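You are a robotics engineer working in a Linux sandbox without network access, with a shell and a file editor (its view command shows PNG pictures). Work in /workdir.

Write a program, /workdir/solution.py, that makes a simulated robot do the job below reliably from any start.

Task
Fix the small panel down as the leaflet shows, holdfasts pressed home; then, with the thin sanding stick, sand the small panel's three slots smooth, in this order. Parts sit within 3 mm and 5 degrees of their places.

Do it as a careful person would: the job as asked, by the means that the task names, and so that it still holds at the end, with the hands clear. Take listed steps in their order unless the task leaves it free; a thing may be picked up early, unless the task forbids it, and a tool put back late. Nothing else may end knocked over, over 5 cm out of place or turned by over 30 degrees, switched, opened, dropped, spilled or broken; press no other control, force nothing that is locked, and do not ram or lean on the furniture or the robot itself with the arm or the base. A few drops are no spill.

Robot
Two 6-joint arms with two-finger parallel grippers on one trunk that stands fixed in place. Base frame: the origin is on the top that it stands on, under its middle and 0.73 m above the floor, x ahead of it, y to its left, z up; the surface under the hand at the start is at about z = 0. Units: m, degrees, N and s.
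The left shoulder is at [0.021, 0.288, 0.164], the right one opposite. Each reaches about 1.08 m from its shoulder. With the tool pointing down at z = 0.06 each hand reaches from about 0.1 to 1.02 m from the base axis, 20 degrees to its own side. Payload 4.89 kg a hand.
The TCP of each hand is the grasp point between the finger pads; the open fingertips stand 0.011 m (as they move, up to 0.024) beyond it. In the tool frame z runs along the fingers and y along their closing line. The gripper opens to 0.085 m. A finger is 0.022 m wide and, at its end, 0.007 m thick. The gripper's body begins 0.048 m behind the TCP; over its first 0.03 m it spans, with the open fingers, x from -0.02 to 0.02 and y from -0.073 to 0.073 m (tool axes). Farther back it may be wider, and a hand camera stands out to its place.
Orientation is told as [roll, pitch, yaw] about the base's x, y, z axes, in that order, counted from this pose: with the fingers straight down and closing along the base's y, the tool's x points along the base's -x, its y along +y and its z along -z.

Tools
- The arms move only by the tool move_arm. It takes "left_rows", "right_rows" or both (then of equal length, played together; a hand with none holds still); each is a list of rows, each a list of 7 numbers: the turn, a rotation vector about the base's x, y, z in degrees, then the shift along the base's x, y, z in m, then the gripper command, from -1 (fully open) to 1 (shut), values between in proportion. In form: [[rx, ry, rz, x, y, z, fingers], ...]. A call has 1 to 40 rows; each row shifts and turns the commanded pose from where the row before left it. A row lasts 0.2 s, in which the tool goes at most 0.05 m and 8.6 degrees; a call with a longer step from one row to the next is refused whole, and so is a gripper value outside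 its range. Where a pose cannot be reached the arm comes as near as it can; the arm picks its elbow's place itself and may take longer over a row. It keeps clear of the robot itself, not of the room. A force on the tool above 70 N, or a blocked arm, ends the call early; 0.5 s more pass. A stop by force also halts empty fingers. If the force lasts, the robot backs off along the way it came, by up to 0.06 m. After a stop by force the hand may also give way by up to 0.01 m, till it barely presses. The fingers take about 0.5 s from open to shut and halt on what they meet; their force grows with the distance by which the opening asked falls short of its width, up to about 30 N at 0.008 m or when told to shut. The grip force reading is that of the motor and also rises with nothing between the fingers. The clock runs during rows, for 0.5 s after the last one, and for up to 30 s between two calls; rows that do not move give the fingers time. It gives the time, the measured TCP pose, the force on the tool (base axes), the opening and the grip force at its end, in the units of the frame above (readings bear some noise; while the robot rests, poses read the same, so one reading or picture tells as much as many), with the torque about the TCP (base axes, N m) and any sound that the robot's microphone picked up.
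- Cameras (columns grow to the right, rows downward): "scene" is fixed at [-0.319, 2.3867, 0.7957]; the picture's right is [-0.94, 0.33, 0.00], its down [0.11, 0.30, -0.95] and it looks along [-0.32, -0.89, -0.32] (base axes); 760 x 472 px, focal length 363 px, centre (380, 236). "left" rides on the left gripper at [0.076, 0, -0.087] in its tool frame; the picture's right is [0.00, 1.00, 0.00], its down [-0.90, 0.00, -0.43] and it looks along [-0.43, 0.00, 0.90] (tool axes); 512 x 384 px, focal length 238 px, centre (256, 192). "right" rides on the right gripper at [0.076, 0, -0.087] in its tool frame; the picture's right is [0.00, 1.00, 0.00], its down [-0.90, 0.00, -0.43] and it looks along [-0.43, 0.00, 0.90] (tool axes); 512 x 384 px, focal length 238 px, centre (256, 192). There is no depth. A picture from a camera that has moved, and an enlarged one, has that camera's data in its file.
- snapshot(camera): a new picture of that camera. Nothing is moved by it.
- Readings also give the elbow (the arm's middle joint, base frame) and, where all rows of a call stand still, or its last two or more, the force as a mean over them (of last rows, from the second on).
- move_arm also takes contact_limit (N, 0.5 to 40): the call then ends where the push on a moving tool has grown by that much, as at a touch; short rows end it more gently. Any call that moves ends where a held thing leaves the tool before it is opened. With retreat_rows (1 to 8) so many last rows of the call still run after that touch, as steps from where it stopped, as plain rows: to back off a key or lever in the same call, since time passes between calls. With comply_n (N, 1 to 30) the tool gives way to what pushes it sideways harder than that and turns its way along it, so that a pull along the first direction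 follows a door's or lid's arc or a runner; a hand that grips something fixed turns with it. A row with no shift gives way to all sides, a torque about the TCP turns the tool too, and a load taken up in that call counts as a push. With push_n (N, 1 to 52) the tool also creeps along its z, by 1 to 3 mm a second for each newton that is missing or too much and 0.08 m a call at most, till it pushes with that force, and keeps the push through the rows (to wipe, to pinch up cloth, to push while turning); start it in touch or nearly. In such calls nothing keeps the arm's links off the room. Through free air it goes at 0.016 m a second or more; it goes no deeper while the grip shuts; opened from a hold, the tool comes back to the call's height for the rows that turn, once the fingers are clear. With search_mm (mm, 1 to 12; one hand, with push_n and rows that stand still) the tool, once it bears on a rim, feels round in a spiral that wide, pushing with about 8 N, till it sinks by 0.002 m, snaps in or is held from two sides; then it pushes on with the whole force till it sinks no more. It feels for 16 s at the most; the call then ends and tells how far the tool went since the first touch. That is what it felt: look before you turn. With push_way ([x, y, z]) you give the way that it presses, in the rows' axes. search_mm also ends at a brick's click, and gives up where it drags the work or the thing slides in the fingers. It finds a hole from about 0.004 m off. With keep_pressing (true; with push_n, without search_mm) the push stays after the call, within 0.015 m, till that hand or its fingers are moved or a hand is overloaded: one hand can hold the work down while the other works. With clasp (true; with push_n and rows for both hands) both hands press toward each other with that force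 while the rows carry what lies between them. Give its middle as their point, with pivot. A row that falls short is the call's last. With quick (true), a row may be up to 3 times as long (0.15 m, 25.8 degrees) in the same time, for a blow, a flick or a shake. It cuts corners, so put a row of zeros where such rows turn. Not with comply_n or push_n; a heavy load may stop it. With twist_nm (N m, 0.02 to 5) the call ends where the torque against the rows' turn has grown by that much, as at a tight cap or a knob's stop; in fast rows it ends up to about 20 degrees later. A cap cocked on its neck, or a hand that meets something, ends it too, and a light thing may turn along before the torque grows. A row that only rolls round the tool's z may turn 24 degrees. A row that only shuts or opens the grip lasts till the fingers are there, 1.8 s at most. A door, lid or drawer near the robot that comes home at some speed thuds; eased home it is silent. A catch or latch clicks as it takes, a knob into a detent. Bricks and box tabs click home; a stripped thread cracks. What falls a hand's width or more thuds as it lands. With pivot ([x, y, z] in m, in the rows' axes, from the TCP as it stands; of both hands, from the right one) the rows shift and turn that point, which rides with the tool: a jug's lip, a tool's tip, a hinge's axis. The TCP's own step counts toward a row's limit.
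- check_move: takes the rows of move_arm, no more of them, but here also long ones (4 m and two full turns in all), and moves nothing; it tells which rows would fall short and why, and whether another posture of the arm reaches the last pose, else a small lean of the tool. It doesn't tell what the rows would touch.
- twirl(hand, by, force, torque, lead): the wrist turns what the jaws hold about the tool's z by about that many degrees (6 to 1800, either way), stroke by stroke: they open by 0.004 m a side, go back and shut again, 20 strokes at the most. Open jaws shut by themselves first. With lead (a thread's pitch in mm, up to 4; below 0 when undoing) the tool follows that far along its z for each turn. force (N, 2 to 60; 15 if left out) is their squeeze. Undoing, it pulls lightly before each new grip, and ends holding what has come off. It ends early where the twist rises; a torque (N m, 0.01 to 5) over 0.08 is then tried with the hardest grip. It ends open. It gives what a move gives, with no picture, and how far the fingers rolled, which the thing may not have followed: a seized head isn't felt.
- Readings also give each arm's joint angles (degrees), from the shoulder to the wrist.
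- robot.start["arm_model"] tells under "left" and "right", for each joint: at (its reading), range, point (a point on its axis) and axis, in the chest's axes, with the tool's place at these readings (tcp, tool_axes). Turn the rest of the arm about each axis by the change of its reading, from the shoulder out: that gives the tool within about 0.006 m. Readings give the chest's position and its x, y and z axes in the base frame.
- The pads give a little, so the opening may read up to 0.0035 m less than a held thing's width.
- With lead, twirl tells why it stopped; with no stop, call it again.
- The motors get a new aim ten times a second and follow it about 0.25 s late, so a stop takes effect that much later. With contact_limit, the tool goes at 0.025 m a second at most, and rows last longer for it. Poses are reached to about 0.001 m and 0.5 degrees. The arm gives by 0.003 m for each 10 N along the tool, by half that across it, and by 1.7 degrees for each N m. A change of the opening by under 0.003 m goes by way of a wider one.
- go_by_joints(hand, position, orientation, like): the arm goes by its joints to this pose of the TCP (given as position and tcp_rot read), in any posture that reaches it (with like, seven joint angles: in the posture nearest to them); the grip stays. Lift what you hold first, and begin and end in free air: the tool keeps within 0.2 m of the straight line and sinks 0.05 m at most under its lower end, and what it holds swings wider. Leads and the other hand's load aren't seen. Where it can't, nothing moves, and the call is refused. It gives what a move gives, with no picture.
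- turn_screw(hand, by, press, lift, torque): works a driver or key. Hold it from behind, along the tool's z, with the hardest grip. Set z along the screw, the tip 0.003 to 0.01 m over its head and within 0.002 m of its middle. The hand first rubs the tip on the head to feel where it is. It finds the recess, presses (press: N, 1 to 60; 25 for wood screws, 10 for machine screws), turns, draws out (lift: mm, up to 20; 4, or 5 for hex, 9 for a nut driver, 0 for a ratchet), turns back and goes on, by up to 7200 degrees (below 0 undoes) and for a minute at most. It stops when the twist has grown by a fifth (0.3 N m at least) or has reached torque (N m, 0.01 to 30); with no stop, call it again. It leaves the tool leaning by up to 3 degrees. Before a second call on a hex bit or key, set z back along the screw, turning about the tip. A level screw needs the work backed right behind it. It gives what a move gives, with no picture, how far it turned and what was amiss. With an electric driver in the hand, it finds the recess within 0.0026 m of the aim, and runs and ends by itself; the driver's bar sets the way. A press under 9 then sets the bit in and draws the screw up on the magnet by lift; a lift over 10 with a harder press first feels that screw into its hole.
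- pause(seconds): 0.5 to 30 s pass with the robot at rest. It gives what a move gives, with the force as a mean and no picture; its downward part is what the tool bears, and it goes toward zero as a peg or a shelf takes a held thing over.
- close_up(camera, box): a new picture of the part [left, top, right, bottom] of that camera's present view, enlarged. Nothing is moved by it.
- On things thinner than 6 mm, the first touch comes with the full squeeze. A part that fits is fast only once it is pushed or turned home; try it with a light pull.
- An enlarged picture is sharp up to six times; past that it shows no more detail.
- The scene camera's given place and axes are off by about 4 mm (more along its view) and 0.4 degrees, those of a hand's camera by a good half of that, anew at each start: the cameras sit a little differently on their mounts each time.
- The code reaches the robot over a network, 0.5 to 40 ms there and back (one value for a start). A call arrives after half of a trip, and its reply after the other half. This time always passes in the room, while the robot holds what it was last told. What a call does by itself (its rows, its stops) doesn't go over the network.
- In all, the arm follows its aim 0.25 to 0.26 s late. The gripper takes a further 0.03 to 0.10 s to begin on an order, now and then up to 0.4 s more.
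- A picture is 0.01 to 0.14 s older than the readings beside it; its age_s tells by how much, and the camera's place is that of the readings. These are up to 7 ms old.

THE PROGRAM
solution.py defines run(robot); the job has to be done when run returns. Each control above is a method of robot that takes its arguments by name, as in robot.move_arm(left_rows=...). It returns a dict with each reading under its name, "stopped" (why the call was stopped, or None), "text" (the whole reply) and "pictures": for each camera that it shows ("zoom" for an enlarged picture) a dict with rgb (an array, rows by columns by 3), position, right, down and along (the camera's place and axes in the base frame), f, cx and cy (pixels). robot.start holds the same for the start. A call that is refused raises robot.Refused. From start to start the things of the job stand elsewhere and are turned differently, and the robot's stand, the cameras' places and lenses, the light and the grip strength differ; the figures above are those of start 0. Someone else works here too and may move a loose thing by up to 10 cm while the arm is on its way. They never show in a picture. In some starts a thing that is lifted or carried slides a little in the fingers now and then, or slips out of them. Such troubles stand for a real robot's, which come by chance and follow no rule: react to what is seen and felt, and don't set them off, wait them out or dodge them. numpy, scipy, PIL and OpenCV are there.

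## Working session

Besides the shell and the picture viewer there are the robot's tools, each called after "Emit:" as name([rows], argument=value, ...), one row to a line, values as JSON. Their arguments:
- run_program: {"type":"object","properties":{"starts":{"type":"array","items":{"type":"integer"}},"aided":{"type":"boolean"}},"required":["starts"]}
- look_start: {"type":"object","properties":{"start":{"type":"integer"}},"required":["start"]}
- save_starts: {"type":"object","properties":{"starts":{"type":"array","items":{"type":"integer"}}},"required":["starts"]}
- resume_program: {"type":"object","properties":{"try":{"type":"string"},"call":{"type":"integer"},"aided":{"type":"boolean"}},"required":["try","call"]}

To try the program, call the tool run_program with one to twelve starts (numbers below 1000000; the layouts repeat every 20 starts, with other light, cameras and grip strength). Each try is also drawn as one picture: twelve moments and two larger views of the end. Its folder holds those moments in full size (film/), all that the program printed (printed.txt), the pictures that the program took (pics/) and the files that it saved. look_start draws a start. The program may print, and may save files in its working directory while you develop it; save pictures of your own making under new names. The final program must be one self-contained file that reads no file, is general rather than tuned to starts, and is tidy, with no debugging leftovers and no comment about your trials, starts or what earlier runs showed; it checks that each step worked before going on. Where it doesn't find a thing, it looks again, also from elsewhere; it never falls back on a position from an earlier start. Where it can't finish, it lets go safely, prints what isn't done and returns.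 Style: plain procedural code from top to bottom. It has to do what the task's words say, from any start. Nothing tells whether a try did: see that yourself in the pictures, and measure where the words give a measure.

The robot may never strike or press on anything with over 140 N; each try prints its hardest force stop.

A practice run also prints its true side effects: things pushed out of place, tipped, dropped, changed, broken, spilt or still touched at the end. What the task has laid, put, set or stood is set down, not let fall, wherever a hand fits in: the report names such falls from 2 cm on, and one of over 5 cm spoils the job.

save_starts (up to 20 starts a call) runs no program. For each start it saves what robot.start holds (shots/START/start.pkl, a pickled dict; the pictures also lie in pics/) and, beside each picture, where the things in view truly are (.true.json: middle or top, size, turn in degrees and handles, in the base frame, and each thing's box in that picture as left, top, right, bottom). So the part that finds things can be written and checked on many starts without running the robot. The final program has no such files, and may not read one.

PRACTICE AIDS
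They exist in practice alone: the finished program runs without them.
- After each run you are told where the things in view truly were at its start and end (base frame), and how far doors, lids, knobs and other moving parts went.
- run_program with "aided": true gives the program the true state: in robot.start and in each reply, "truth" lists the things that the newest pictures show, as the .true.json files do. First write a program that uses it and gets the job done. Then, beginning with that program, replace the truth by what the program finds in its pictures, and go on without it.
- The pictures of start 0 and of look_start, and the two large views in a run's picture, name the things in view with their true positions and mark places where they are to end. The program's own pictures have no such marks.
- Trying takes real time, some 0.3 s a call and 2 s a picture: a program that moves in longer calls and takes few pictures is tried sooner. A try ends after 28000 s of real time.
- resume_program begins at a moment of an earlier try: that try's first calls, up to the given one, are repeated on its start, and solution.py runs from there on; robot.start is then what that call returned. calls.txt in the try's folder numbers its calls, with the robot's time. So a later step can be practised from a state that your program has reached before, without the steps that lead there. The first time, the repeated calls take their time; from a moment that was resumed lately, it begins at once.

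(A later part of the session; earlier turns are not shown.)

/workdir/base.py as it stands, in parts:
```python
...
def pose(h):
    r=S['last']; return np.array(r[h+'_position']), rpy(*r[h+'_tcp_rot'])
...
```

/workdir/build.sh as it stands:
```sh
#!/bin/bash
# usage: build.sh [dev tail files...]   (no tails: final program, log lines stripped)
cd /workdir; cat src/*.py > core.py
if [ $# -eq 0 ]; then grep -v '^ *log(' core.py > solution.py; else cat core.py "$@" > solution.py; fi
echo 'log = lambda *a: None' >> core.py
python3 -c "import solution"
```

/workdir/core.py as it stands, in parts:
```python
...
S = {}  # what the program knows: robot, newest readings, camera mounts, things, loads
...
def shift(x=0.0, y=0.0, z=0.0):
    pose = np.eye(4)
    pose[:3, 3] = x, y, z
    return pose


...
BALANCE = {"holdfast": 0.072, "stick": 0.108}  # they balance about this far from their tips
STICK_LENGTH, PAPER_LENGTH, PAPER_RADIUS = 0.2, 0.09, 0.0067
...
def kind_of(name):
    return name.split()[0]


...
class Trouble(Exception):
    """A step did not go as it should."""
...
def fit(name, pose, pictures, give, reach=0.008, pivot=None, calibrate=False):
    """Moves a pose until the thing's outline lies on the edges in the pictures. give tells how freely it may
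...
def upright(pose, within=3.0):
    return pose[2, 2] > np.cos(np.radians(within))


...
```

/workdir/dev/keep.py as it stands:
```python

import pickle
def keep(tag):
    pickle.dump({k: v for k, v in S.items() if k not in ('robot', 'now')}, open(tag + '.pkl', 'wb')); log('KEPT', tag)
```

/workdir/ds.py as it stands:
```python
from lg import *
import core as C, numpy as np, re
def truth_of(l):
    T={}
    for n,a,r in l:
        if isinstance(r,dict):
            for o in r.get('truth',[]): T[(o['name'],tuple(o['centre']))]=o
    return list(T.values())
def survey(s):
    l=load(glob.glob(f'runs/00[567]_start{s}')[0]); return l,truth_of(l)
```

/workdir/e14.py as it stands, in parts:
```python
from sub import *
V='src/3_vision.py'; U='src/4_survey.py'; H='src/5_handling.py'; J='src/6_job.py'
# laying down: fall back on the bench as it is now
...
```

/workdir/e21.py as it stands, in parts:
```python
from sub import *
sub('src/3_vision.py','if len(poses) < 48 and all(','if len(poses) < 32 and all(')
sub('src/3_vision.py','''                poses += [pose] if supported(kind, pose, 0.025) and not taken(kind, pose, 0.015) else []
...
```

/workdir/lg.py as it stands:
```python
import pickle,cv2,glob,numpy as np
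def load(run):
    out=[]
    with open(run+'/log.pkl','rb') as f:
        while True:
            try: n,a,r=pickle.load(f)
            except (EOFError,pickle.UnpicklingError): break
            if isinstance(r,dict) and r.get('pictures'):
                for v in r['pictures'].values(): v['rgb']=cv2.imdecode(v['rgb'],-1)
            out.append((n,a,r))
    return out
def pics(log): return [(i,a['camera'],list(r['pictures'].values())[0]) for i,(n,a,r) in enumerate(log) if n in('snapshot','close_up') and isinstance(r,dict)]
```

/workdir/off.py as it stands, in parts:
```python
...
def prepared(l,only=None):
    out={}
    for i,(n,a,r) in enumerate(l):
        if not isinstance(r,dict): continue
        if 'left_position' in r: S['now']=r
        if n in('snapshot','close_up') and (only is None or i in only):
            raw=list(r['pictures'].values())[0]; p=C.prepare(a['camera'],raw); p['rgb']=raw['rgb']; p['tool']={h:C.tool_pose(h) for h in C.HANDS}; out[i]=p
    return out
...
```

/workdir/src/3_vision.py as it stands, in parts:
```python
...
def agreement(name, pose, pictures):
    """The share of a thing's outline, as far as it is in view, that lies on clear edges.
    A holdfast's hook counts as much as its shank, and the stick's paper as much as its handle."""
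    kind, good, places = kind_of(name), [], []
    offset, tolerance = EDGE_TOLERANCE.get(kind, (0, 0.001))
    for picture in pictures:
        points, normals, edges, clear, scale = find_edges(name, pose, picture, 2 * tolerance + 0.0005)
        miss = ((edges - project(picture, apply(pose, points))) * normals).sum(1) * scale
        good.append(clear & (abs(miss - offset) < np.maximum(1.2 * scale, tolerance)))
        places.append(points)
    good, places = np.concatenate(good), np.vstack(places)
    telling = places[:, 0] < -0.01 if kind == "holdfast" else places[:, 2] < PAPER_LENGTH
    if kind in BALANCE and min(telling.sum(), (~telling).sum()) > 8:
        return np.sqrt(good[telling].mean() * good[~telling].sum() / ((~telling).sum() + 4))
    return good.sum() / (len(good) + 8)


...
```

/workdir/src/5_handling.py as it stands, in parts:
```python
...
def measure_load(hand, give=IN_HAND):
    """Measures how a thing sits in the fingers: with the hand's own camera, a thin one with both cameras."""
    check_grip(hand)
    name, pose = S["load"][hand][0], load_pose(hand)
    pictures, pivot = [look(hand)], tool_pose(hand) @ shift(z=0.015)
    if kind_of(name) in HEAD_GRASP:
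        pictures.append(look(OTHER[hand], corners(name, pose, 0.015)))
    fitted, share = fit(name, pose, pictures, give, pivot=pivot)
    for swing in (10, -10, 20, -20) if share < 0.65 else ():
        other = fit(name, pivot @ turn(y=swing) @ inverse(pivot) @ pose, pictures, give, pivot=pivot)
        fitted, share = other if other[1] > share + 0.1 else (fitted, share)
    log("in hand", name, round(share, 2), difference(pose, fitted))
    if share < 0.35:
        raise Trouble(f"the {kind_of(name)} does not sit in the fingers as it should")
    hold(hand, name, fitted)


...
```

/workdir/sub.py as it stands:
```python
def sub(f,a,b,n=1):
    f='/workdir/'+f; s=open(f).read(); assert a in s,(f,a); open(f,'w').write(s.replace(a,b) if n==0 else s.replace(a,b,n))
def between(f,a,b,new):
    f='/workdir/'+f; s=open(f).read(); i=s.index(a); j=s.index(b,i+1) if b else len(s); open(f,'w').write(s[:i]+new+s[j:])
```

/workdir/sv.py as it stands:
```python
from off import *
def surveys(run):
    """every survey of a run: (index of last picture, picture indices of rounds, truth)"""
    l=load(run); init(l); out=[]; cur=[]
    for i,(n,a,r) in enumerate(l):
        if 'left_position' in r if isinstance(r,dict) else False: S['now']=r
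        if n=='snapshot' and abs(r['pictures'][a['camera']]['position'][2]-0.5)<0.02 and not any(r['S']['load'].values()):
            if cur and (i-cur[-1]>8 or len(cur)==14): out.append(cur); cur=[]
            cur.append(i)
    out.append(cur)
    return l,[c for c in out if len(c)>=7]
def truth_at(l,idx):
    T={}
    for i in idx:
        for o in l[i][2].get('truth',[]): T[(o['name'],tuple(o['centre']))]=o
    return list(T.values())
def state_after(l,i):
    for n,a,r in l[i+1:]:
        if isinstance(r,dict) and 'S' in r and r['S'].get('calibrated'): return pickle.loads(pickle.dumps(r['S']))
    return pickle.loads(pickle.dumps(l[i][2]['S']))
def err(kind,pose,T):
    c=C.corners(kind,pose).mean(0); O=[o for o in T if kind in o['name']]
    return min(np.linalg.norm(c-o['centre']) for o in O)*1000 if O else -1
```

View /workdir/runs/022_start109/film.png

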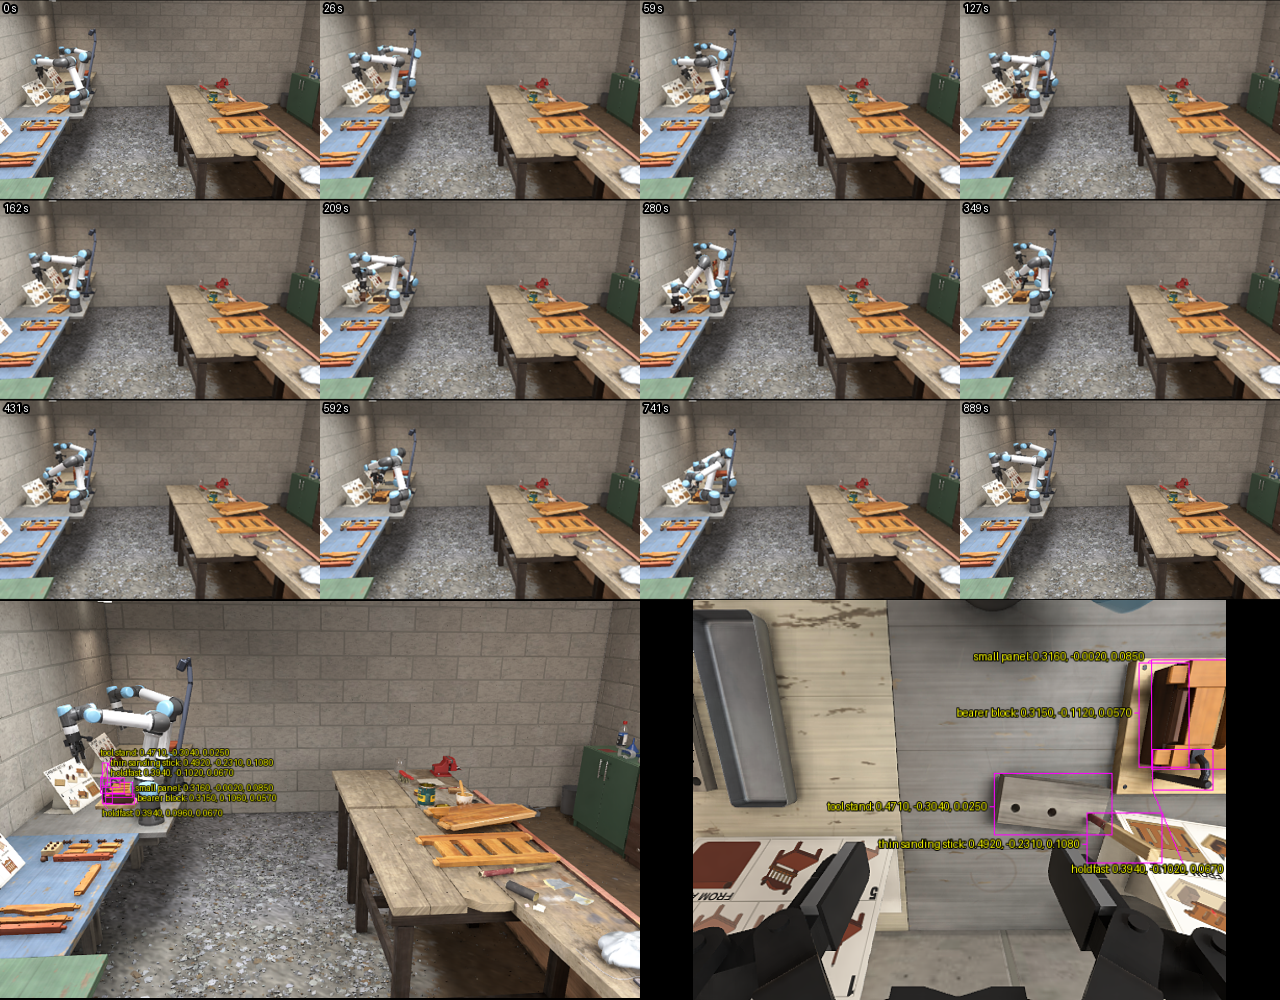

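```bash
cd /workdir; ./build.sh dev/keep.py dev/rec.py; cat th.py | head -40; cat lv.sh
```

```text
# th.py run [max]: STEP/DROP/TROUBLE lines and survey results against the truth, in short
import sys,re
from sv import *
run='runs/'+sys.argv[1]; N=int(sys.argv[2]); A=int(sys.argv[3]) if len(sys.argv)>3 else 0
l=load(run); T={}; last=0; prev={}
for line in open(run+'/dev.txt'):
    m=re.match(r'\[(\d+)\] (things|STEP|DROP|TROUBLE|check|pushed)(.*)',line)
    if not m or int(m[1])<A: continue
    i=int(m[1])
    if i>N: break
    if m[2]=='things':
        items=eval(m[3].replace('array','').replace('np.float64',''))
        new={n:'%s %d,%d,%d h%d t%d'%(n,*np.multiply(p,1000),h,t) for n,p,h,t in items}
        ch=[v for n,v in new.items() if n not in prev or np.linalg.norm(np.subtract([p for q,p,_,_ in items if q==n][0],prev[n]))>0.004]
        prev={n:p for n,p,_,_ in items}
        TT={(o['name'].split()[-1][:5],tuple(o['centre'])):o for o in truth_at(l,[j for j in range(max(i-26,0),i+1) if isinstance(l[j][2],dict) and 'truth' in l[j][2]])}
        if T: print(i,'SEEN',ch,'TRUE',[(k[0],np.rint(np.multiply(k[1],1000)).astype(int).tolist(),o['yaw'],o['tilt']) for k,o in TT.items() if k not in T and k[0] not in('leafl','bobbi')])
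        T.update(TT)
    else: print(i,m[2],re.sub(r'\s+',' ',re.sub(r"array|[()']",'',m[3]))[:75])
#!/bin/bash
# lv.sh run_start from [to] [all]: log view without plain moves
f=$(ls -d /workdir/runs/$1* | head -1)/dev.txt
awk -F'[][]' -v a=$2 -v b=${3:-99999} '{if ($0 ~ /^\[[0-9]+\]/) n=$2} n>=a && n<=b' $f | if [ -z "$4" ]; then grep -v "guess\|\] travel\|confirm\|\] things" | grep -v "^.[0-9]*.  *\(left\|right\) [0-9]* {.*} .*w [0-9.]* *$"; else cat; fi | sed 's/array//g;s/np.float64//g;s/; the commanded pose[^'"'"']*//;s/the force on the tool changed by as much as was asked/contact/;s/  */ /g;s/[()]//g' | cut -c1-220
```

Emit:
run_program(starts=[109,107], aided=true)

```text
start 109: the program ran to its end; ended at 831 s after 458 calls; force stops 0; side effects: none; picture: runs/023_start109/film.png
truly, at the start (base frame, m): bearer block middle [0.262, -0.27, 0.032], turned -88.0 degrees; bearer block middle [0.3, -0.457, 0.032], turned 114.0 degrees; small panel middle [0.261, 0.356, 0.01], turned 74.0 degrees; holdfast middle [0.576, -0.316, 0.009], turned -159.0 degrees; holdfast middle [0.464, -0.485, 0.009], turned -95.0 degrees; thin sanding stick middle [0.467, -0.233, 0.108], turned 65.0 degrees; leaflet middle [0.621, 0.034, 0.133], turned -99.0 degrees; tool stand middle [0.455, -0.308, 0.025], turned -90.0 degrees
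truly, at the end (base frame, m): bearer block middle [0.315, 0.106, 0.057], turned 90.0 degrees; bearer block middle [0.315, -0.112, 0.057], turned -90.0 degrees; small panel middle [0.316, -0.002, 0.085], turned -90.0 degrees; holdfast middle [0.394, 0.096, 0.067], turned -90.0 degrees; holdfast middle [0.394, -0.102, 0.067], turned -90.0 degrees; thin sanding stick middle [0.467, -0.233, 0.108], turned 92.0 degrees; tool stand middle [0.455, -0.308, 0.025], turned -90.0 degrees
Trying again, because the fingers touched something on their way to the block.
The panel is fixed down, its slots are smooth and the stick is back in its stand.

start 107: the program ran to its end; ended at 977 s after 551 calls; force stops 0; side effects: none; picture: runs/023_start107/film.png
truly, at the start (base frame, m): bearer block middle [0.155, -0.052, 0.032], turned -168.0 degrees; bearer block middle [0.29, -0.38, 0.032], turned 80.0 degrees; small panel middle [0.333, 0.469, 0.01], turned -47.0 degrees; holdfast middle [0.432, 0.083, 0.034], turned 120.0 degrees; holdfast middle [0.601, -0.209, 0.009], turned -10.0 degrees; thin sanding stick middle [0.453, -0.107, 0.108], turned 67.0 degrees; leaflet middle [0.675, 0.179, 0.133], turned -91.0 degrees; tool stand middle [0.444, -0.182, 0.025], turned -88.0 degrees
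truly, at the end (base frame, m): bearer block middle [0.315, 0.206, 0.057], turned 90.0 degrees; bearer block middle [0.315, -0.012, 0.057], turned -90.0 degrees; small panel middle [0.316, 0.098, 0.085], turned -90.0 degrees; holdfast middle [0.394, -0.002, 0.067], turned -90.0 degrees; holdfast middle [0.394, 0.196, 0.067], turned -89.0 degrees; thin sanding stick middle [0.454, -0.106, 0.108], turned -149.0 degrees
Trying again, because the right hand did not get through: stopped in row 17 (right hand): the held thing left the tool; the commanded pose is now the measured one.
Trying again, because the right hand did not get through: stopped in row 14 (right hand): the held thing left the tool; the commanded pose is now the measured one.
The panel is fixed down, its slots are smooth and the stick is back in its stand.
```

```bash
cd /workdir; ./lv.sh 023_start109 50 125 | head -30; ls runs/022_start109/pics | grep png | head -40; cat mont.py | head -20
```

```text
[54] check block 0.94 [-0.0001, -0.0013, -0.22 ], [0. , 0.0006, 0. ]
[60] right 20 {'contact_limit': 4.0} [ 0.2626 -0.2699 0.0649] F [-0.8 0.7 0.8] w 0.0741 ["stopped in row 16 right hand: contact's line, as far along as the tool got"]
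[60] TROUBLE the fingers touched something on their way to the block
[89] grasp 'holdfast', 'right', [ 0., -0., -1.], [-0.0026, 0.0213, 0.072 ], 0.034 0.0035
[89] grasp 'holdfast', 'right', [ 0., -0., -1.], [-0.0026, 0.0213, 0.072 ], 0.034 0.0035
[89] grasp 'holdfast 2', 'right', [-0., 0., -1.], [-0.0026, 0.0213, 0.072 ], 0.034 0.0179
[89] STEP 'set_part', 'block',
[89] grasp 'block', 'right', [-0.2587, -0.0064, -0.9659], [0. , 0. , 0.047], 0.074 0.0173
[89] grasp 'block', 'right', [-0.2587, -0.0064, -0.9659], [0. , 0. , 0.047], 0.074 0.0173
[92] check block 0.88 [ 0.0002, 0.0006, -0.2947], [ 0.0008, 0.0003, -0. ]
[103] before closing 0.93
[106] in hand block 0.89 [-0.2771, 0.8846, 0.264 ], [-0.0007, 0.0006, -0.0009]
[109] in hand block 0.87 [ 0.1642, 0.7166, -0.0782], [0.0001, 0.0002, 0.0005]
[114] right 10 {'contact_limit': 10.0} [0.3152 0.1068 0.0876] F [ 0.4 -0.1 -3. ] w 0.0561 ["stopped in row 5 right hand: contact's line, as far along as the tool got"]
[114] lowered [-0.0642, 0.236 , -0.0587], [-0.0001, 0.0001, 0.0151]
[115] pushed [ 0.1299, -0.0636, -0.0082], [ 0. , -0.0001, -0.0003]
[119] check block 0.8 [ 0.0003, 0.0002, -0.0658], [-0.0005, -0.0001, 0. ]
[119] grasp 'holdfast', 'right', [ 0., -0., -1.], [-0.0026, 0.0213, 0.072 ], 0.034 0.0035
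[119] grasp 'holdfast', 'right', [ 0., -0., -1.], [-0.0026, 0.0213, 0.072 ], 0.034 0.0035
[119] grasp 'holdfast 2', 'right', [-0., 0., -1.], [-0.0026, 0.0213, 0.072 ], 0.034 0.0179
[119] STEP 'set_part', 'block',
[119] grasp 'block 2', 'right', [-0.2356, -0.1072, -0.9659], [0. , 0. , 0.047], 0.074 0.0168
[119] grasp 'block 2', 'right', [-0.2356, -0.1072, -0.9659], [0. , 0. , 0.047], 0.074 0.0168
[122] check block 2 0.9 [ 0.0006, -0.0008, -0.2491], [-0.0004, 0.0012, 0. ]
000_left.png
000_right.png
000_scene.png
010_left.png
014_left.png
017_left.png
023_right.png
026_right.png
030_right.png
033_right.png
037_zoom.png
041_zoom.png
044_zoom.png
050_zoom.png
054_zoom.png
057_zoom.png
064_zoom.png
077_right.png
081_right.png
085_right.png
095_zoom.png
099_zoom.png
112_right.png
115_right.png
119_right.png
126_right.png
134_right.png
153_left.png
156_left.png
159_left.png
165_right.png
168_right.png
171_right.png
174_right.png
180_zoom.png
192_left.png
195_left.png
198_left.png
209_zoom.png
213_left.png
import sys
from PIL import Image
def mont(files,out,cols,w=None):
    ims=[Image.open(f).convert('RGB') if isinstance(f,str) else Image.fromarray(f) for f in files]
    if w: ims=[i.resize((w,int(i.height*w/i.width)),Image.LANCZOS) for i in ims]
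    W=max(i.width for i in ims);H=max(i.height for i in ims)
    rows=(len(ims)+cols-1)//cols
    M=Image.new('RGB',(W*cols,H*rows))
    for k,i in enumerate(ims): M.paste(i,(k%cols*W,k//cols*H))
    M.save(out)
if __name__=='__main__':
    mont(sys.argv[4:],sys.argv[1],int(sys.argv[2]),int(sys.argv[3]) or None)
```

```bash
cd /workdir; P=runs/022_start109/pics; python3 mont.py v/a.png 4 400 $P/023_right.png $P/064_zoom.png $P/077_right.png $P/085_right.png $P/099_zoom.png $P/112_right.png $P/115_right.png $P/119_right.png $P/126_right.png $P/134_right.png $P/165_right.png $P/174_right.png
```

```text
(no output)
```

View /workdir/v/a.png

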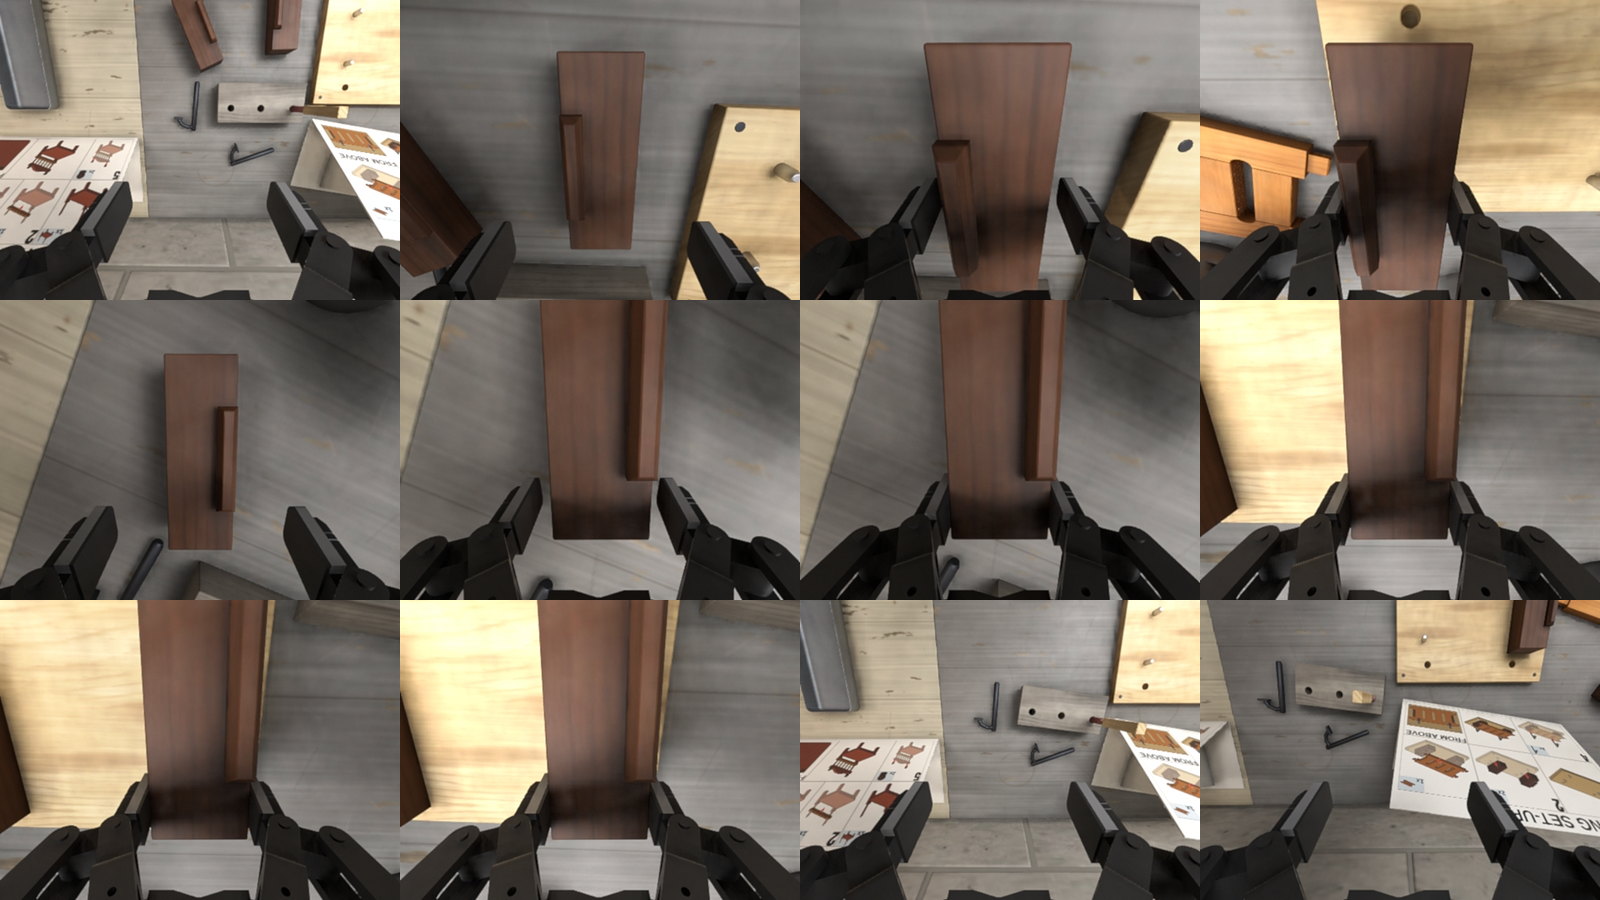

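```bash
cd /workdir; cat > t39.py <<'EOF'
import glob,re,collections,numpy as np
D=collections.defaultdict(list)
for f in sorted(glob.glob('runs/0[12][0-9]_*/dev.txt')):
    if f[5:8]<'017': continue
    last=None
    for line in open(f):
        m=re.match(r'\[(\d+)\] check (\w+)( 2)? ([\d.]+)',line)
        if m: last=m[2]; D['check',last].append((float(m[4]),f[5:-8].replace('_start','_')+':'+m[1]))
        m=re.match(r'\[(\d+)\] before closing ([\d.]+)',line)
        if m: D['before',last].append((float(m[2]),f[5:-8].replace('_start','_')+':'+m[1]))
        m=re.match(r'\[(\d+)\] in hand (\w+)( 2)? ([\d.]+)',line)
        if m: D['hand',m[2]].append((float(m[4]),f[5:-8].replace('_start','_')+':'+m[1]))
for k,v in sorted(D.items()):
    v.sort(); print(k,len(v),np.percentile([a for a,_ in v],[5,25,50]).round(2),' '.join('%.2f@%s'%a for a in v[:7]))
EOF
python3 t39.py
```

```text
('before', 'block') 157 [0.55 0.89 0.92] 0.30@020_18:588 0.31@020_18:161 0.39@020_18:204 0.41@020_18:715 0.43@020_18:929 0.45@020_18:373 0.50@020_18:673
('before', 'holdfast') 156 [0.55 0.78 0.83] 0.00@017_2:359 0.00@019_3:284 0.00@021_4:263 0.01@019_17:235 0.02@018_11:477 0.21@018_11:396 0.33@018_11:284
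('before', 'panel') 144 [0.67 0.73 0.77] 0.60@020_2:1230 0.60@021_18:327 0.64@021_3:380 0.65@020_0:246 0.65@020_2:402 0.66@020_1:816 0.67@020_1:750
('before', 'stick') 62 [0.61 0.76 0.78] 0.54@020_10:795 0.59@020_7:606 0.60@021_13:708 0.61@019_14:458 0.65@018_7:330 0.69@018_14:506 0.70@019_18:339
('check', 'block') 276 [0.55 0.88 0.92] 0.00@020_16:84 0.01@018_13:116 0.07@018_13:54 0.43@020_13:135 0.45@020_18:577 0.53@020_18:365 0.53@020_18:406
('check', 'holdfast') 369 [0.79 0.89 0.93] 0.12@018_11:354 0.13@018_11:241 0.15@018_11:319 0.16@018_11:431 0.50@018_8:277 0.50@018_9:293 0.53@020_7:353
('check', 'panel') 322 [0.07 0.79 0.83] 0.04@020_13:379 0.05@020_13:1250 0.05@020_13:1366 0.06@020_13:1019 0.06@020_13:1078 0.06@020_13:1307 0.06@020_13:1422
('check', 'stand') 43 [0.49 0.69 0.74] 0.46@017_4:702 0.47@017_4:527 0.49@017_4:512 0.50@017_1:373 0.50@017_2:675 0.50@017_4:495 0.62@021_9:444
('check', 'stick') 144 [0.   0.43 0.77] 0.00@020_4:1010 0.00@020_4:1045 0.00@020_4:1080 0.00@020_4:558 0.00@020_7:1007 0.00@020_7:1042 0.00@020_7:1112
('hand', 'block') 226 [0.84 0.88 0.89] 0.71@018_13:100 0.71@021_13:119 0.74@020_1:108 0.78@018_14:68 0.80@020_5:121 0.81@018_15:94 0.81@021_15:98
('hand', 'holdfast') 430 [0.79 0.89 0.91] 0.62@018_6:253 0.66@018_15:187 0.67@017_2:529 0.68@018_14:300 0.69@018_15:264 0.69@020_1:470 0.72@018_7:187
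('hand', 'panel') 325 [0.67 0.75 0.78] 0.59@021_3:386 0.61@020_1:1219 0.61@020_1:1783 0.63@020_1:756 0.63@021_3:383 0.64@020_0:200 0.64@020_1:1149
('hand', 'stick') 231 [0.58 0.66 0.74] 0.36@020_10:835 0.39@020_10:819 0.41@020_10:829 0.44@020_10:676 0.53@017_2:615 0.53@020_10:696 0.56@017_1:308
```

```bash
cd /workdir; cat sv.py off.py; cat > t40.py <<'EOF'
# before-closing share: true pose against poses shifted along the thing
import os; os.environ['OMP_NUM_THREADS']='1'
from sv import *
import sys,re,collections
C.log=lambda *a:None
R=collections.defaultdict(list)
for run in sys.argv[1:]:
    l=load('runs/'+run); name=None
    for line in open('runs/'+run+'/dev.txt'):
        m=re.match(r'\[(\d+)\] check (\w+( 2)?) ',line)
        if m: name=m[2]
        m=re.match(r'\[(\d+)\] before closing ([\d.]+)',line)
        if m and float(m[2])>0.35:
            i=int(m[1]); S.update(l[i][2]['S']); P=list(prepared(l[:i+1],{i}).values()); S.update(l[i][2]['S']); pose=S['things'][name]; k=C.kind_of(name)
            if k=='stick' and C.upright(pose,10): continue
            offs={'block':[(x,0,0) for x in(-.06,-.03,-.015,.015,.03,.06)],'panel':[(-.015,0,0),(.015,0,0),(0,.066,0),(0,-.066,0)]}.get(k,[(0,0,z) for z in(-.05,-.02,.02,.05)])
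            f=lambda p:C.fit(name,p,P,(1,1,3,.004,.004,.001),.004)[1]
            R[k].append((round(f(pose),2),[round(f(pose@C.shift(*o)),2) for o in offs],run+':%d'%i))
for k,v in R.items():
    print(k,len(v),'true lowest',[(a,c) for a,b,c in sorted(v)[:5]]); print('   false median',np.median([b for a,b,c in v],0),'max',np.max([b for a,b,c in v],0))
EOF
python3 t40.py $(ls runs | grep -E '^0(19|21|23)_') 2>&1 | sed 's/np.float64//g'
```

```text
from off import *
def surveys(run):
    """every survey of a run: (index of last picture, picture indices of rounds, truth)"""
    l=load(run); init(l); out=[]; cur=[]
    for i,(n,a,r) in enumerate(l):
        if 'left_position' in r if isinstance(r,dict) else False: S['now']=r
        if n=='snapshot' and abs(r['pictures'][a['camera']]['position'][2]-0.5)<0.02 and not any(r['S']['load'].values()):
            if cur and (i-cur[-1]>8 or len(cur)==14): out.append(cur); cur=[]
            cur.append(i)
    out.append(cur)
    return l,[c for c in out if len(c)>=7]
def truth_at(l,idx):
    T={}
    for i in idx:
        for o in l[i][2].get('truth',[]): T[(o['name'],tuple(o['centre']))]=o
    return list(T.values())
def state_after(l,i):
    for n,a,r in l[i+1:]:
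        if isinstance(r,dict) and 'S' in r and r['S'].get('calibrated'): return pickle.loads(pickle.dumps(r['S']))
    return pickle.loads(pickle.dumps(l[i][2]['S']))
def err(kind,pose,T):
    c=C.corners(kind,pose).mean(0); O=[o for o in T if kind in o['name']]
    return min(np.linalg.norm(c-o['centre']) for o in O)*1000 if O else -1
from lg import *
import core as C, numpy as np, time
from ds import truth_of
from core import S
np.set_printoptions(precision=4,suppress=True,linewidth=200)
def init(l):
    st=l[0][2]
    S.update({'stick taken':False,'load':{h:None for h in C.HANDS}},now=st,things={},opening={h:C.OPEN for h in C.HANDS},mount={h:np.eye(4) for h in C.HANDS})
    S["shoulder"]={h:np.add(st["arm_model"][h]["point"][0],st["chest position"]) for h in C.HANDS}
def prepared(l,only=None):
    out={}
    for i,(n,a,r) in enumerate(l):
        if not isinstance(r,dict): continue
        if 'left_position' in r: S['now']=r
        if n in('snapshot','close_up') and (only is None or i in only):
            raw=list(r['pictures'].values())[0]; p=C.prepare(a['camera'],raw); p['rgb']=raw['rgb']; p['tool']={h:C.tool_pose(h) for h in C.HANDS}; out[i]=p
    return out
def draw(p,items,k=2,reach=0.0025,mask=True):
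    im=p['rgb'].copy()
    if mask: im[p['free']<0.99]=(im[p['free']<0.99]*0.7+[0,0,70]).astype(np.uint8)
    im=cv2.resize(im,None,fx=k,fy=k,interpolation=cv2.INTER_CUBIC)
    for kind,pose in items:
        pts,n,e,cl,sc=C.find_edges(kind,pose,p,reach)
        if not len(pts): continue
        uv=C.project(p,C.apply(pose,pts))
        for a,b,c in zip(uv,e,cl):
            a=tuple(np.rint((a+.5)*k-.5).astype(int)); b=tuple(np.rint((b+.5)*k-.5).astype(int))
            if c: cv2.line(im,a,b,(255,255,0),1)
            cv2.circle(im,a,1,(0,255,0) if c else (255,0,0),-1)
    return im
def survey(s):
    l=load(glob.glob(f'runs/00[567]_start{s}')[0]); init(l); return list(prepared(l).values()),truth_of(l)
def mounts_from(run):
    import re
    t=[x for x in open(run+'/dev.txt') if '] board' in x][0]
    a=[np.array(eval(m)) for m in re.findall(r'array\((\[[^]]*\])\)',t)]
    S['mount']={h:C.shift(*a[2*k+1])@C.turn(*a[2*k]) for k,h in enumerate(C.HANDS)}
def at(l,i,*more):
    """state as of picture call i; gives prepared pictures"""
    if 'S' in l[i][2]: S.update(pickle.loads(pickle.dumps(l[i][2]['S'])))
    return list(prepared(l[:max((i,)+more)+1],{i,*more}).values())
block 68 true lowest [((0.86), '023_start107:120'), ((0.87), '019_start19:93'), ((0.87), '021_start5:112'), ((0.88), '019_start14:63'), ((0.88), '019_start14:182')]
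   false median [0.475 0.57  0.59  0.6   0.59  0.565] max [0.7  0.76 0.81 0.85 0.86 0.89]
panel 39 true lowest [((0.6), '021_start18:327'), ((0.64), '021_start3:380'), ((0.68), '021_start3:627'), ((0.71), '019_start19:126'), ((0.71), '019_start31:179')]
   false median [0.33 0.32 0.67 0.7 ] max [0.57 0.45 0.78 0.85]
holdfast 69 true lowest [((0.56), '019_start14:385'), ((0.6), '021_start18:495'), ((0.66), '019_start8:281'), ((0.67), '019_start19:157'), ((0.72), '021_start9:292')]
   false median [0.32 0.33 0.57 0.29] max [0.66 0.89 0.77 0.7 ]
stick 9 true lowest [((0.6), '021_start13:708'), ((0.76), '021_start13:561'), ((0.76), '021_start13:513'), ((0.86), '021_start13:659'), ((0.87), '021_start13:610')]
   false median [0.71 0.84 0.74 0.47] max [0.95 0.92 0.87 0.68]
```

```bash
cd /workdir; cat > e22.py <<'EOF'
from sub import *
sub('src/3_vision.py','''    A holdfast's hook counts as much as its shank, and the stick's paper as much as its handle."""''',
'''    What tells its place along its length (hook, paper, ends) counts as much as all the rest."""''')
sub('src/3_vision.py','''    telling = places[:, 0] < -0.01 if kind == "holdfast" else places[:, 2] < PAPER_LENGTH
    if kind in BALANCE and min(telling.sum(), (~telling).sum()) > 8:
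''','''    telling = {"holdfast": places[:, 0] < -0.01, "stick": places[:, 2] < PAPER_LENGTH,
               "block": abs(places[:, 0]) > 0.0799, "panel": abs(places[:, 1]) > 0.12}.get(kind)
    if telling is not None and min(telling.sum(), (~telling).sum()) > 8:
''')
EOF
python3 e22.py; ./build.sh dev/keep.py dev/rec.py; python3 t40.py $(ls runs | grep -E '^0(19|21|23)_') 2>&1 | sed 's/np.float64//g' | head -4
```

```text
block 68 true lowest [((0.91), '019_start14:63'), ((0.93), '021_start13:116'), ((0.93), '023_start107:120'), ((0.93), '021_start5:112'), ((0.93), '019_start14:182')]
   false median [0.27  0.185 0.    0.    0.2   0.32 ] max [0.53 0.71 0.81 0.71 0.71 0.67]
panel 39 true lowest [((0.32), '021_start3:380'), ((0.54), '021_start3:627'), ((0.64), '021_start18:327'), ((0.7), '021_start9:181'), ((0.72), '021_start16:172')]
   false median [0.37 0.36 0.61 0.63] max [0.5  0.47 0.74 0.89]
```

```bash
cd /workdir; cat > e23.py <<'EOF'
from sub import *
sub('src/3_vision.py','''"block": abs(places[:, 0]) > 0.0799, "panel": abs(places[:, 1]) > 0.12}.get(kind)''',
'''"block": (abs(places[:, 0]) > 0.079) & (abs(places[:, 1]) < 0.027), "panel": abs(places[:, 1]) > 0.134}.get(kind)''')
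EOF
python3 e23.py; ./build.sh dev/keep.py dev/rec.py; python3 t40.py $(ls runs | grep -E '^0(19|21|23)_') 2>&1 | sed 's/np.float64//g' | head -4; cat vw.py
```

```text
block 68 true lowest [((0.91), '019_start14:63'), ((0.93), '021_start13:116'), ((0.93), '023_start107:120'), ((0.93), '021_start1:329'), ((0.93), '021_start5:112')]
   false median [0.235 0.18  0.    0.    0.    0.27 ] max [0.59 0.71 0.81 0.85 0.86 0.89]
panel 39 true lowest [((0.3), '019_start8:143'), ((0.41), '019_start32:123'), ((0.41), '021_start13:270'), ((0.48), '019_start24:139'), ((0.52), '021_start18:327')]
   false median [0.   0.1  0.16 0.23] max [0.57 0.45 0.72 0.92]
# vw.py cols width run:idx[:name] ... pictures with the believed outline of things (state at the following picture if '+')
from off import *
from mont import mont
import sys
ims=[];L={}
for a in sys.argv[3:]:
    run,i,*nm=a.split(':'); i=int(i); run=glob.glob('runs/'+run+'*')[0] if not glob.glob('runs/'+run) else 'runs/'+run
    if run not in L: L[run]=load(run)
    l=L[run]; init(l)
    while l[i][0] not in('snapshot','close_up'): i-=1
    p=at(l,i)[0]
    items=[(n,q) for n,q in list(S['things'].items())+[(S['load'][h][0],C.load_pose(h)) for h in C.HANDS if S['load'][h]] if nm and n.startswith(nm[0])]
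    im=draw(p,items,2,mask=False); cv2.putText(im,a[4:]+'@%d'%i,(5,30),0,1,(255,255,0),2); ims.append(im)
mont(ims,'v/a.png',int(sys.argv[1]),int(sys.argv[2]))
```

```bash
cd /workdir; python3 vw.py 3 600 019_start8:143:panel 019_start32:123:panel 021_start13:270:panel 019_start24:139:panel 021_start18:327:panel 019_start19:126:panel
```

```text
(no output)
```

View /workdir/v/a.png

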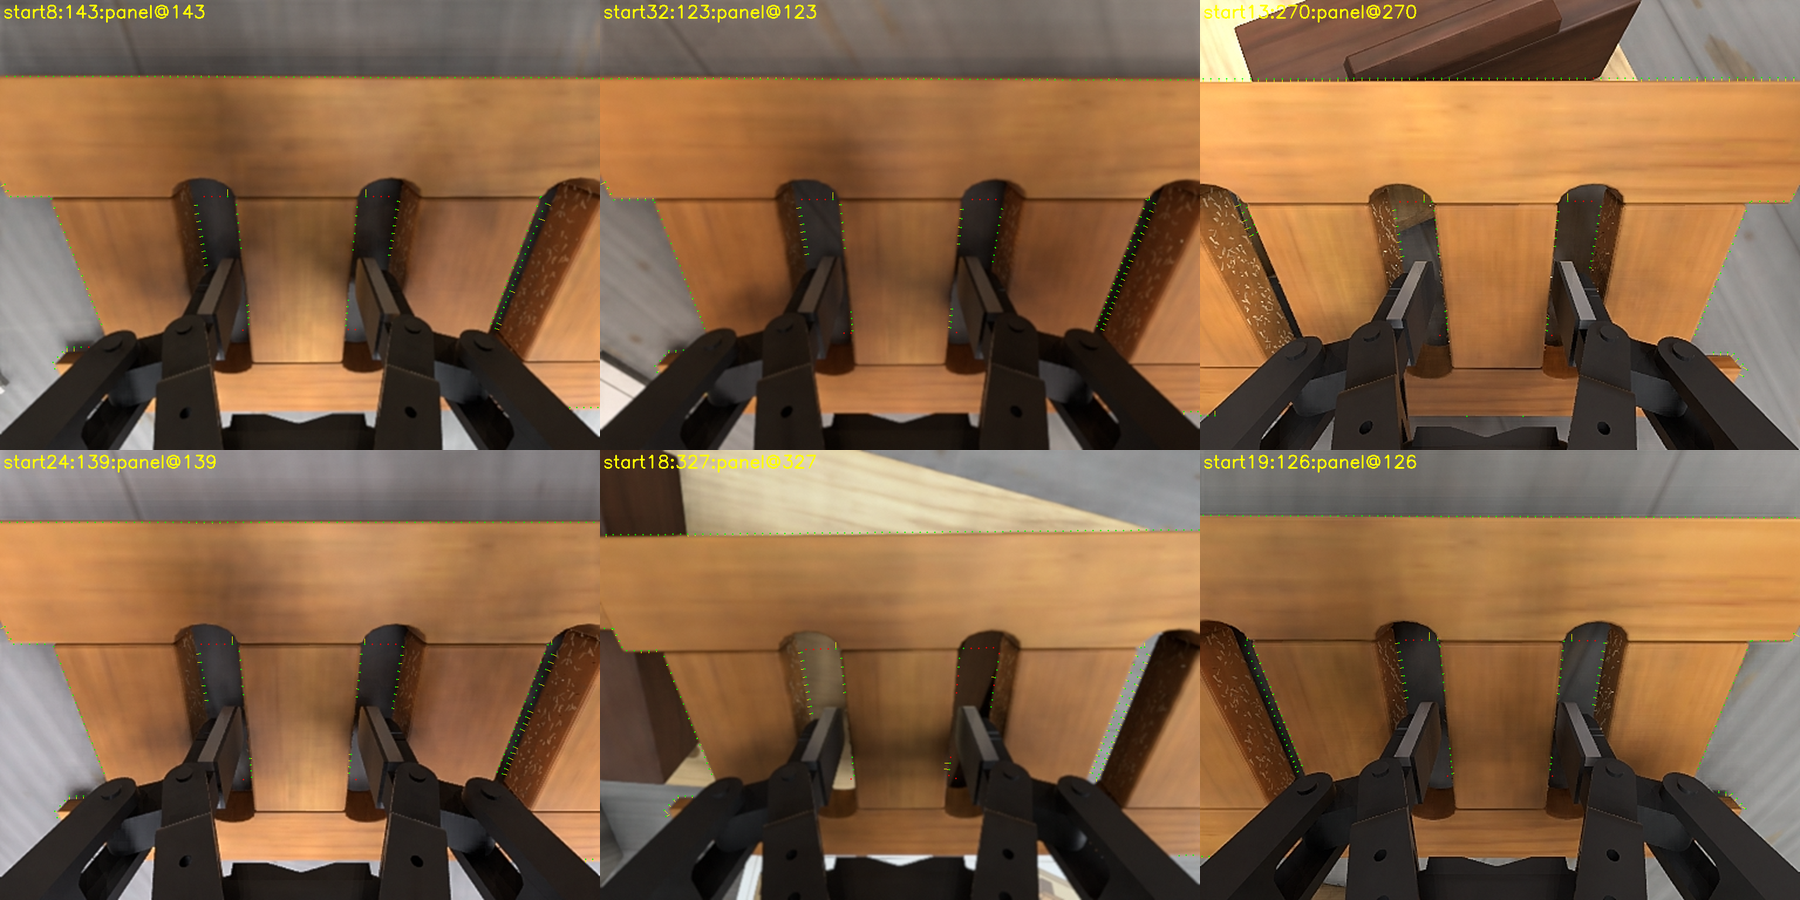

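```bash
cd /workdir; cat > e24.py <<'EOF'
from sub import *
sub('src/3_vision.py',''', "panel": abs(places[:, 1]) > 0.134}.get(kind)''','''}.get(kind)''')
EOF
python3 e24.py; ./build.sh dev/keep.py dev/rec.py; cat >> t40.py <<'EOF'
print('panel true minus best shifted',sorted(round(a-max(b[2:]),2) for a,b,c in R['panel']))
print('panel true minus mean shifted',sorted(round(a-np.mean(b[2:]),2) for a,b,c in R['panel']))
print('block',[(a,c) for a,b,c in sorted(R['block'])[:14]])
EOF
python3 t40.py $(ls runs | grep -E '^0(19|21|23)_') 2>&1 | sed 's/np.float64//g;s/[()]//g'
```

```text
block 68 true lowest [0.91, '019_start14:63', 0.93, '021_start13:116', 0.93, '023_start107:120', 0.93, '021_start1:329', 0.93, '021_start5:112']
   false median [0.235 0.18  0.    0.    0.    0.27 ] max [0.59 0.71 0.81 0.85 0.86 0.89]
panel 39 true lowest [0.6, '021_start18:327', 0.64, '021_start3:380', 0.68, '021_start3:627', 0.71, '019_start19:126', 0.71, '019_start31:179']
   false median [0.33 0.32 0.67 0.7 ] max [0.57 0.45 0.78 0.85]
holdfast 69 true lowest [0.56, '019_start14:385', 0.6, '021_start18:495', 0.66, '019_start8:281', 0.67, '019_start19:157', 0.72, '021_start9:292']
   false median [0.32 0.33 0.57 0.29] max [0.66 0.89 0.77 0.7 ]
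stick 9 true lowest [0.6, '021_start13:708', 0.76, '021_start13:561', 0.76, '021_start13:513', 0.86, '021_start13:659', 0.87, '021_start13:610']
   false median [0.71 0.84 0.74 0.47] max [0.95 0.92 0.87 0.68]
panel true minus best shifted [-0.21, -0.06, -0.05, -0.03, -0.02, -0.02, 0.0, 0.0, 0.0, 0.0, 0.01, 0.02, 0.02, 0.02, 0.03, 0.04, 0.04, 0.05, 0.06, 0.06, 0.06, 0.06, 0.06, 0.06, 0.07, 0.07, 0.08, 0.08, 0.09, 0.09, 0.1, 0.1, 0.1, 0.11, 0.11, 0.11, 0.11, 0.13, 0.14]
panel true minus mean shifted [-0.08, -0.02, 0.01, 0.03, 0.03, 0.03, 0.05, 0.05, 0.06, 0.06, 0.07, 0.07, 0.07, 0.08, 0.08, 0.08, 0.08, 0.09, 0.1, 0.1, 0.11, 0.11, 0.11, 0.12, 0.12, 0.12, 0.12, 0.12, 0.13, 0.14, 0.14, 0.14, 0.14, 0.14, 0.14, 0.15, 0.15, 0.15, 0.16]
block [0.91, '019_start14:63', 0.93, '021_start13:116', 0.93, '023_start107:120', 0.93, '021_start1:329', 0.93, '021_start5:112', 0.93, '019_start14:182', 0.94, '019_start24:113', 0.95, '021_start13:65', 0.95, '019_start19:93', 0.95, '021_start3:246', 0.95, '023_start109:133', 0.95, '021_start1:283', 0.96, '021_start3:106', 0.96, '019_start19:64']
```

```bash
cd /workdir; cat > e25.py <<'EOF'
from sub import *
sub('src/5_handling.py','''    if share < 0.35:
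        raise Trouble(f"the {kind} is not between the fingers")''','''    if share < 0.45:
        raise Trouble(f"the {kind} is not between the fingers")''')
EOF
python3 e25.py; ./build.sh dev/keep.py dev/rec.py; cat t25.py; cat t23.py
```

```text
# t25.py run[:k,k]  blocks from scratch
import os; os.environ['OMP_NUM_THREADS']='1'
from sv import *
import sys
D=[]; C.log=lambda *a:D.append(a)
for a in sys.argv[1:]:
    run,*ks=a.split(':'); l,sv=surveys('runs/'+run)
    for k in (map(int,ks[0].split(',')) if ks else [0]):
        idx=sv[k]; S.update(pickle.loads(pickle.dumps(l[idx[0]][2]['S'])) if k else state_after(l,idx[-1])); P=list(prepared(l[:idx[-1]+1],set(idx[:7])).values()); T=truth_at(l,idx)
        S['load']={h:None for h in C.HANDS}
        if not k: S['things']={m:p for m,p in S['things'].items() if C.kind_of(m) in('board','leaflet','stand','panel')}
        for m in C.named('block'): del S['things'][m]
        D.clear(); t=time.time(); C.find('block',P)
        print(run,k,'true',[(o['tilt'],o['centre'][2]) for o in T if 'block' in o['name']],'found',[('%d'%err('block',S['things'][m],T),round(np.degrees(np.arccos(min(1,S['things'][m][2,2]))))) for m in C.named('block')],
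          ' '.join('%d%s'%(d[2]*100,'T'*int(d[3])) for d in sorted([d for d in D if d[0]=='  guess'],key=lambda d:-d[2])[:5]),'%.0fs'%(time.time()-t),flush=True)
from sv import *
import sys
for run in sys.argv[1:]:
    l,sv=surveys('runs/'+run)
    for k,idx in enumerate(sv[:30]):
        T=truth_at(l,idx)
        print(run,k,idx[0],len(idx),[(o['name'][-8:],np.round(np.array(o['centre'])*1000).astype(int).tolist(),o['tilt']) for o in T if any(w in o['name'] for w in ('holdf','stick'))])
```

```bash
cd /workdir; cat > t41.py <<'EOF'
from sv import *
import sys
for run in sys.argv[1:]:
    l,sv=surveys('runs/'+run); seen=set(); ks=[]
    for k,idx in enumerate(sv[:14]):
        key=tuple(sorted((tuple(np.round(o['centre'],2)),o['tilt']) for o in truth_at(l,idx) if 'block' in o['name']))
        if key not in seen and any(t>3 for _,t in key): ks.append(k)
        seen.add(key)
    if ks: print(run+':'+','.join(map(str,ks[:4])),end=' ')
EOF
A=$(python3 t41.py $(ls runs | grep -E '^0(20|21)_')); echo $A; (python3 t25.py $A > o1.txt 2>&1 & python3 t25.py $(ls runs | grep -E '^0(19|21)_') > o2.txt 2>&1; wait); cat o1.txt; cut -c1-14,50- o2.txt
```

```text
020_start1:2 020_start13:1,2 020_start18:1,6,8 020_start5:1,2 020_start6:3 021_start1:1,5 021_start13:1 021_start18:1 021_start5:1
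020_start1 2 true [(163, 0.026), (0, 0.057)] found [('0', 0), ('8', 0)] 96 96T 96T 69 11s
020_start13 1 true [(0, 0.032), (90, 0.028)] found [('1', 0), ('2', 90)] 91 76 12T 0T 6s
020_start13 2 true [(0, 0.057), (90, 0.028)] found [('1', 0), ('2', 90)] 97 81 14T 5T 7s
020_start18 1 true [(90, 0.053), (0, 0.032)] found [('0', 0), ('1', 90)] 96 89 89T 16T 11s
020_start18 6 true [(90, 0.053), (0, 0.032)] found [('0', 0), ('0', 90)] 96 88 23T 16T 9s
020_start18 8 true [(90, 0.053), (0, 0.032)] found [('0', 0), ('1', 89)] 95 89 89T 16T 10s
020_start5 1 true [(171, 0.035), (0, 0.032)] found [('0', 0), ('1', 171)] 89 78 33T 14T 7s
020_start5 2 true [(90, 0.053), (0, 0.032)] found [('0', 0), ('1', 91)] 91 91T 84 84T 11s
020_start6 3 true [(15, 0.052), (0, 0.057)] found [('1', 0), ('0', 16)] 98 98T 88 0T 9s
021_start1 1 true [(0, 0.032), (77, 0.056)] found [('0', 77), ('0', 0)] 82 78 21T 0T 10s
021_start1 5 true [(0, 0.057), (90, 0.053)] found [('0', 0), ('1', 90)] 93 93T 87 87T 14T 17s
021_start13 1 true [(90, 0.028), (0, 0.032)] found [('2', 0), ('2', 90)] 82 77 13T 0T 6s
021_start18 1 true [(25, 0.066), (0, 0.032)] found [('0', 0), ('0', 23)] 96 87 80T 28T 7s
021_start5 1 true [(180, 0.032), (0, 0.032)] found [('0', 0), ('0', 180)] 90 84 14T 12T 6s
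019_start14 0  [('0', 0), ('0', 0)] 96 90 23T 19T 9s
019_start16 0  [('0', 0), ('0', 0)] 98 98T 97 32T 8s
019_start17 0  [('1', 0), ('0', 0)] 98 93 44T 19T 7s
019_start18 0  [('0', 0), ('1', 0)] 98 88 88T 12T 7s
019_start19 0  [('1', 0), ('0', 0)] 98 95 20T 18T 6s
019_start22 0  [('1', 0), ('1', 0)] 97 95 95T 17T 8s
019_start24 0  [('0', 0), ('0', 0)] 95 95T 87 11T 3s
019_start3 0 t[('1', 0), ('0', 0)] 98 93 93T 93T 7s
019_start31 0  [('0', 0), ('1', 0)] 97 91 91T 0T 2s
019_start32 0  [('0', 0), ('1', 0)] 98 98T 95 95T 4s
019_start8 0 t[('0', 0), ('0', 0)] 94 84 14T 0T 2s
019_start9 0 t[('0', 0), ('0', 0)] 95 92 15T 0T 2s
021_start1 0 t[('0', 0), ('0', 0)] 97 97T 95 20T 6s
021_start10 0  [('0', 0), ('0', 0)] 99 94 23T 18T 6s
021_start13 0  [('1', 0), ('1', 0)] 91 84 23T 22T 9s
021_start15 0  [('0', 0), ('0', 0)] 98 93 30T 25T 10s
021_start16 0  [('0', 0), ('0', 0)] 98 98T 97 36T 5s
021_start18 0  [('0', 0), ('1', 0)] 97 91 91T 24T 8s
021_start2 0 t[('1', 0), ('0', 0)] 98 94 94T 16T 4s
021_start3 0 t[('1', 0), ('0', 0)] 95 94 87T 0T 2s
021_start4 0 t[('0', 0), ('0', 0)] 88 88T 85 11T 2s
021_start5 0 t[('0', 0), ('0', 0)] 96 96T 90 19T 9s
021_start7 0 t[('0', 0), ('0', 0)] 94 94T 93 14T 3s
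021_start9 0 t[('0', 0), ('0', 0)] 95 92 0T 0T 3s
```

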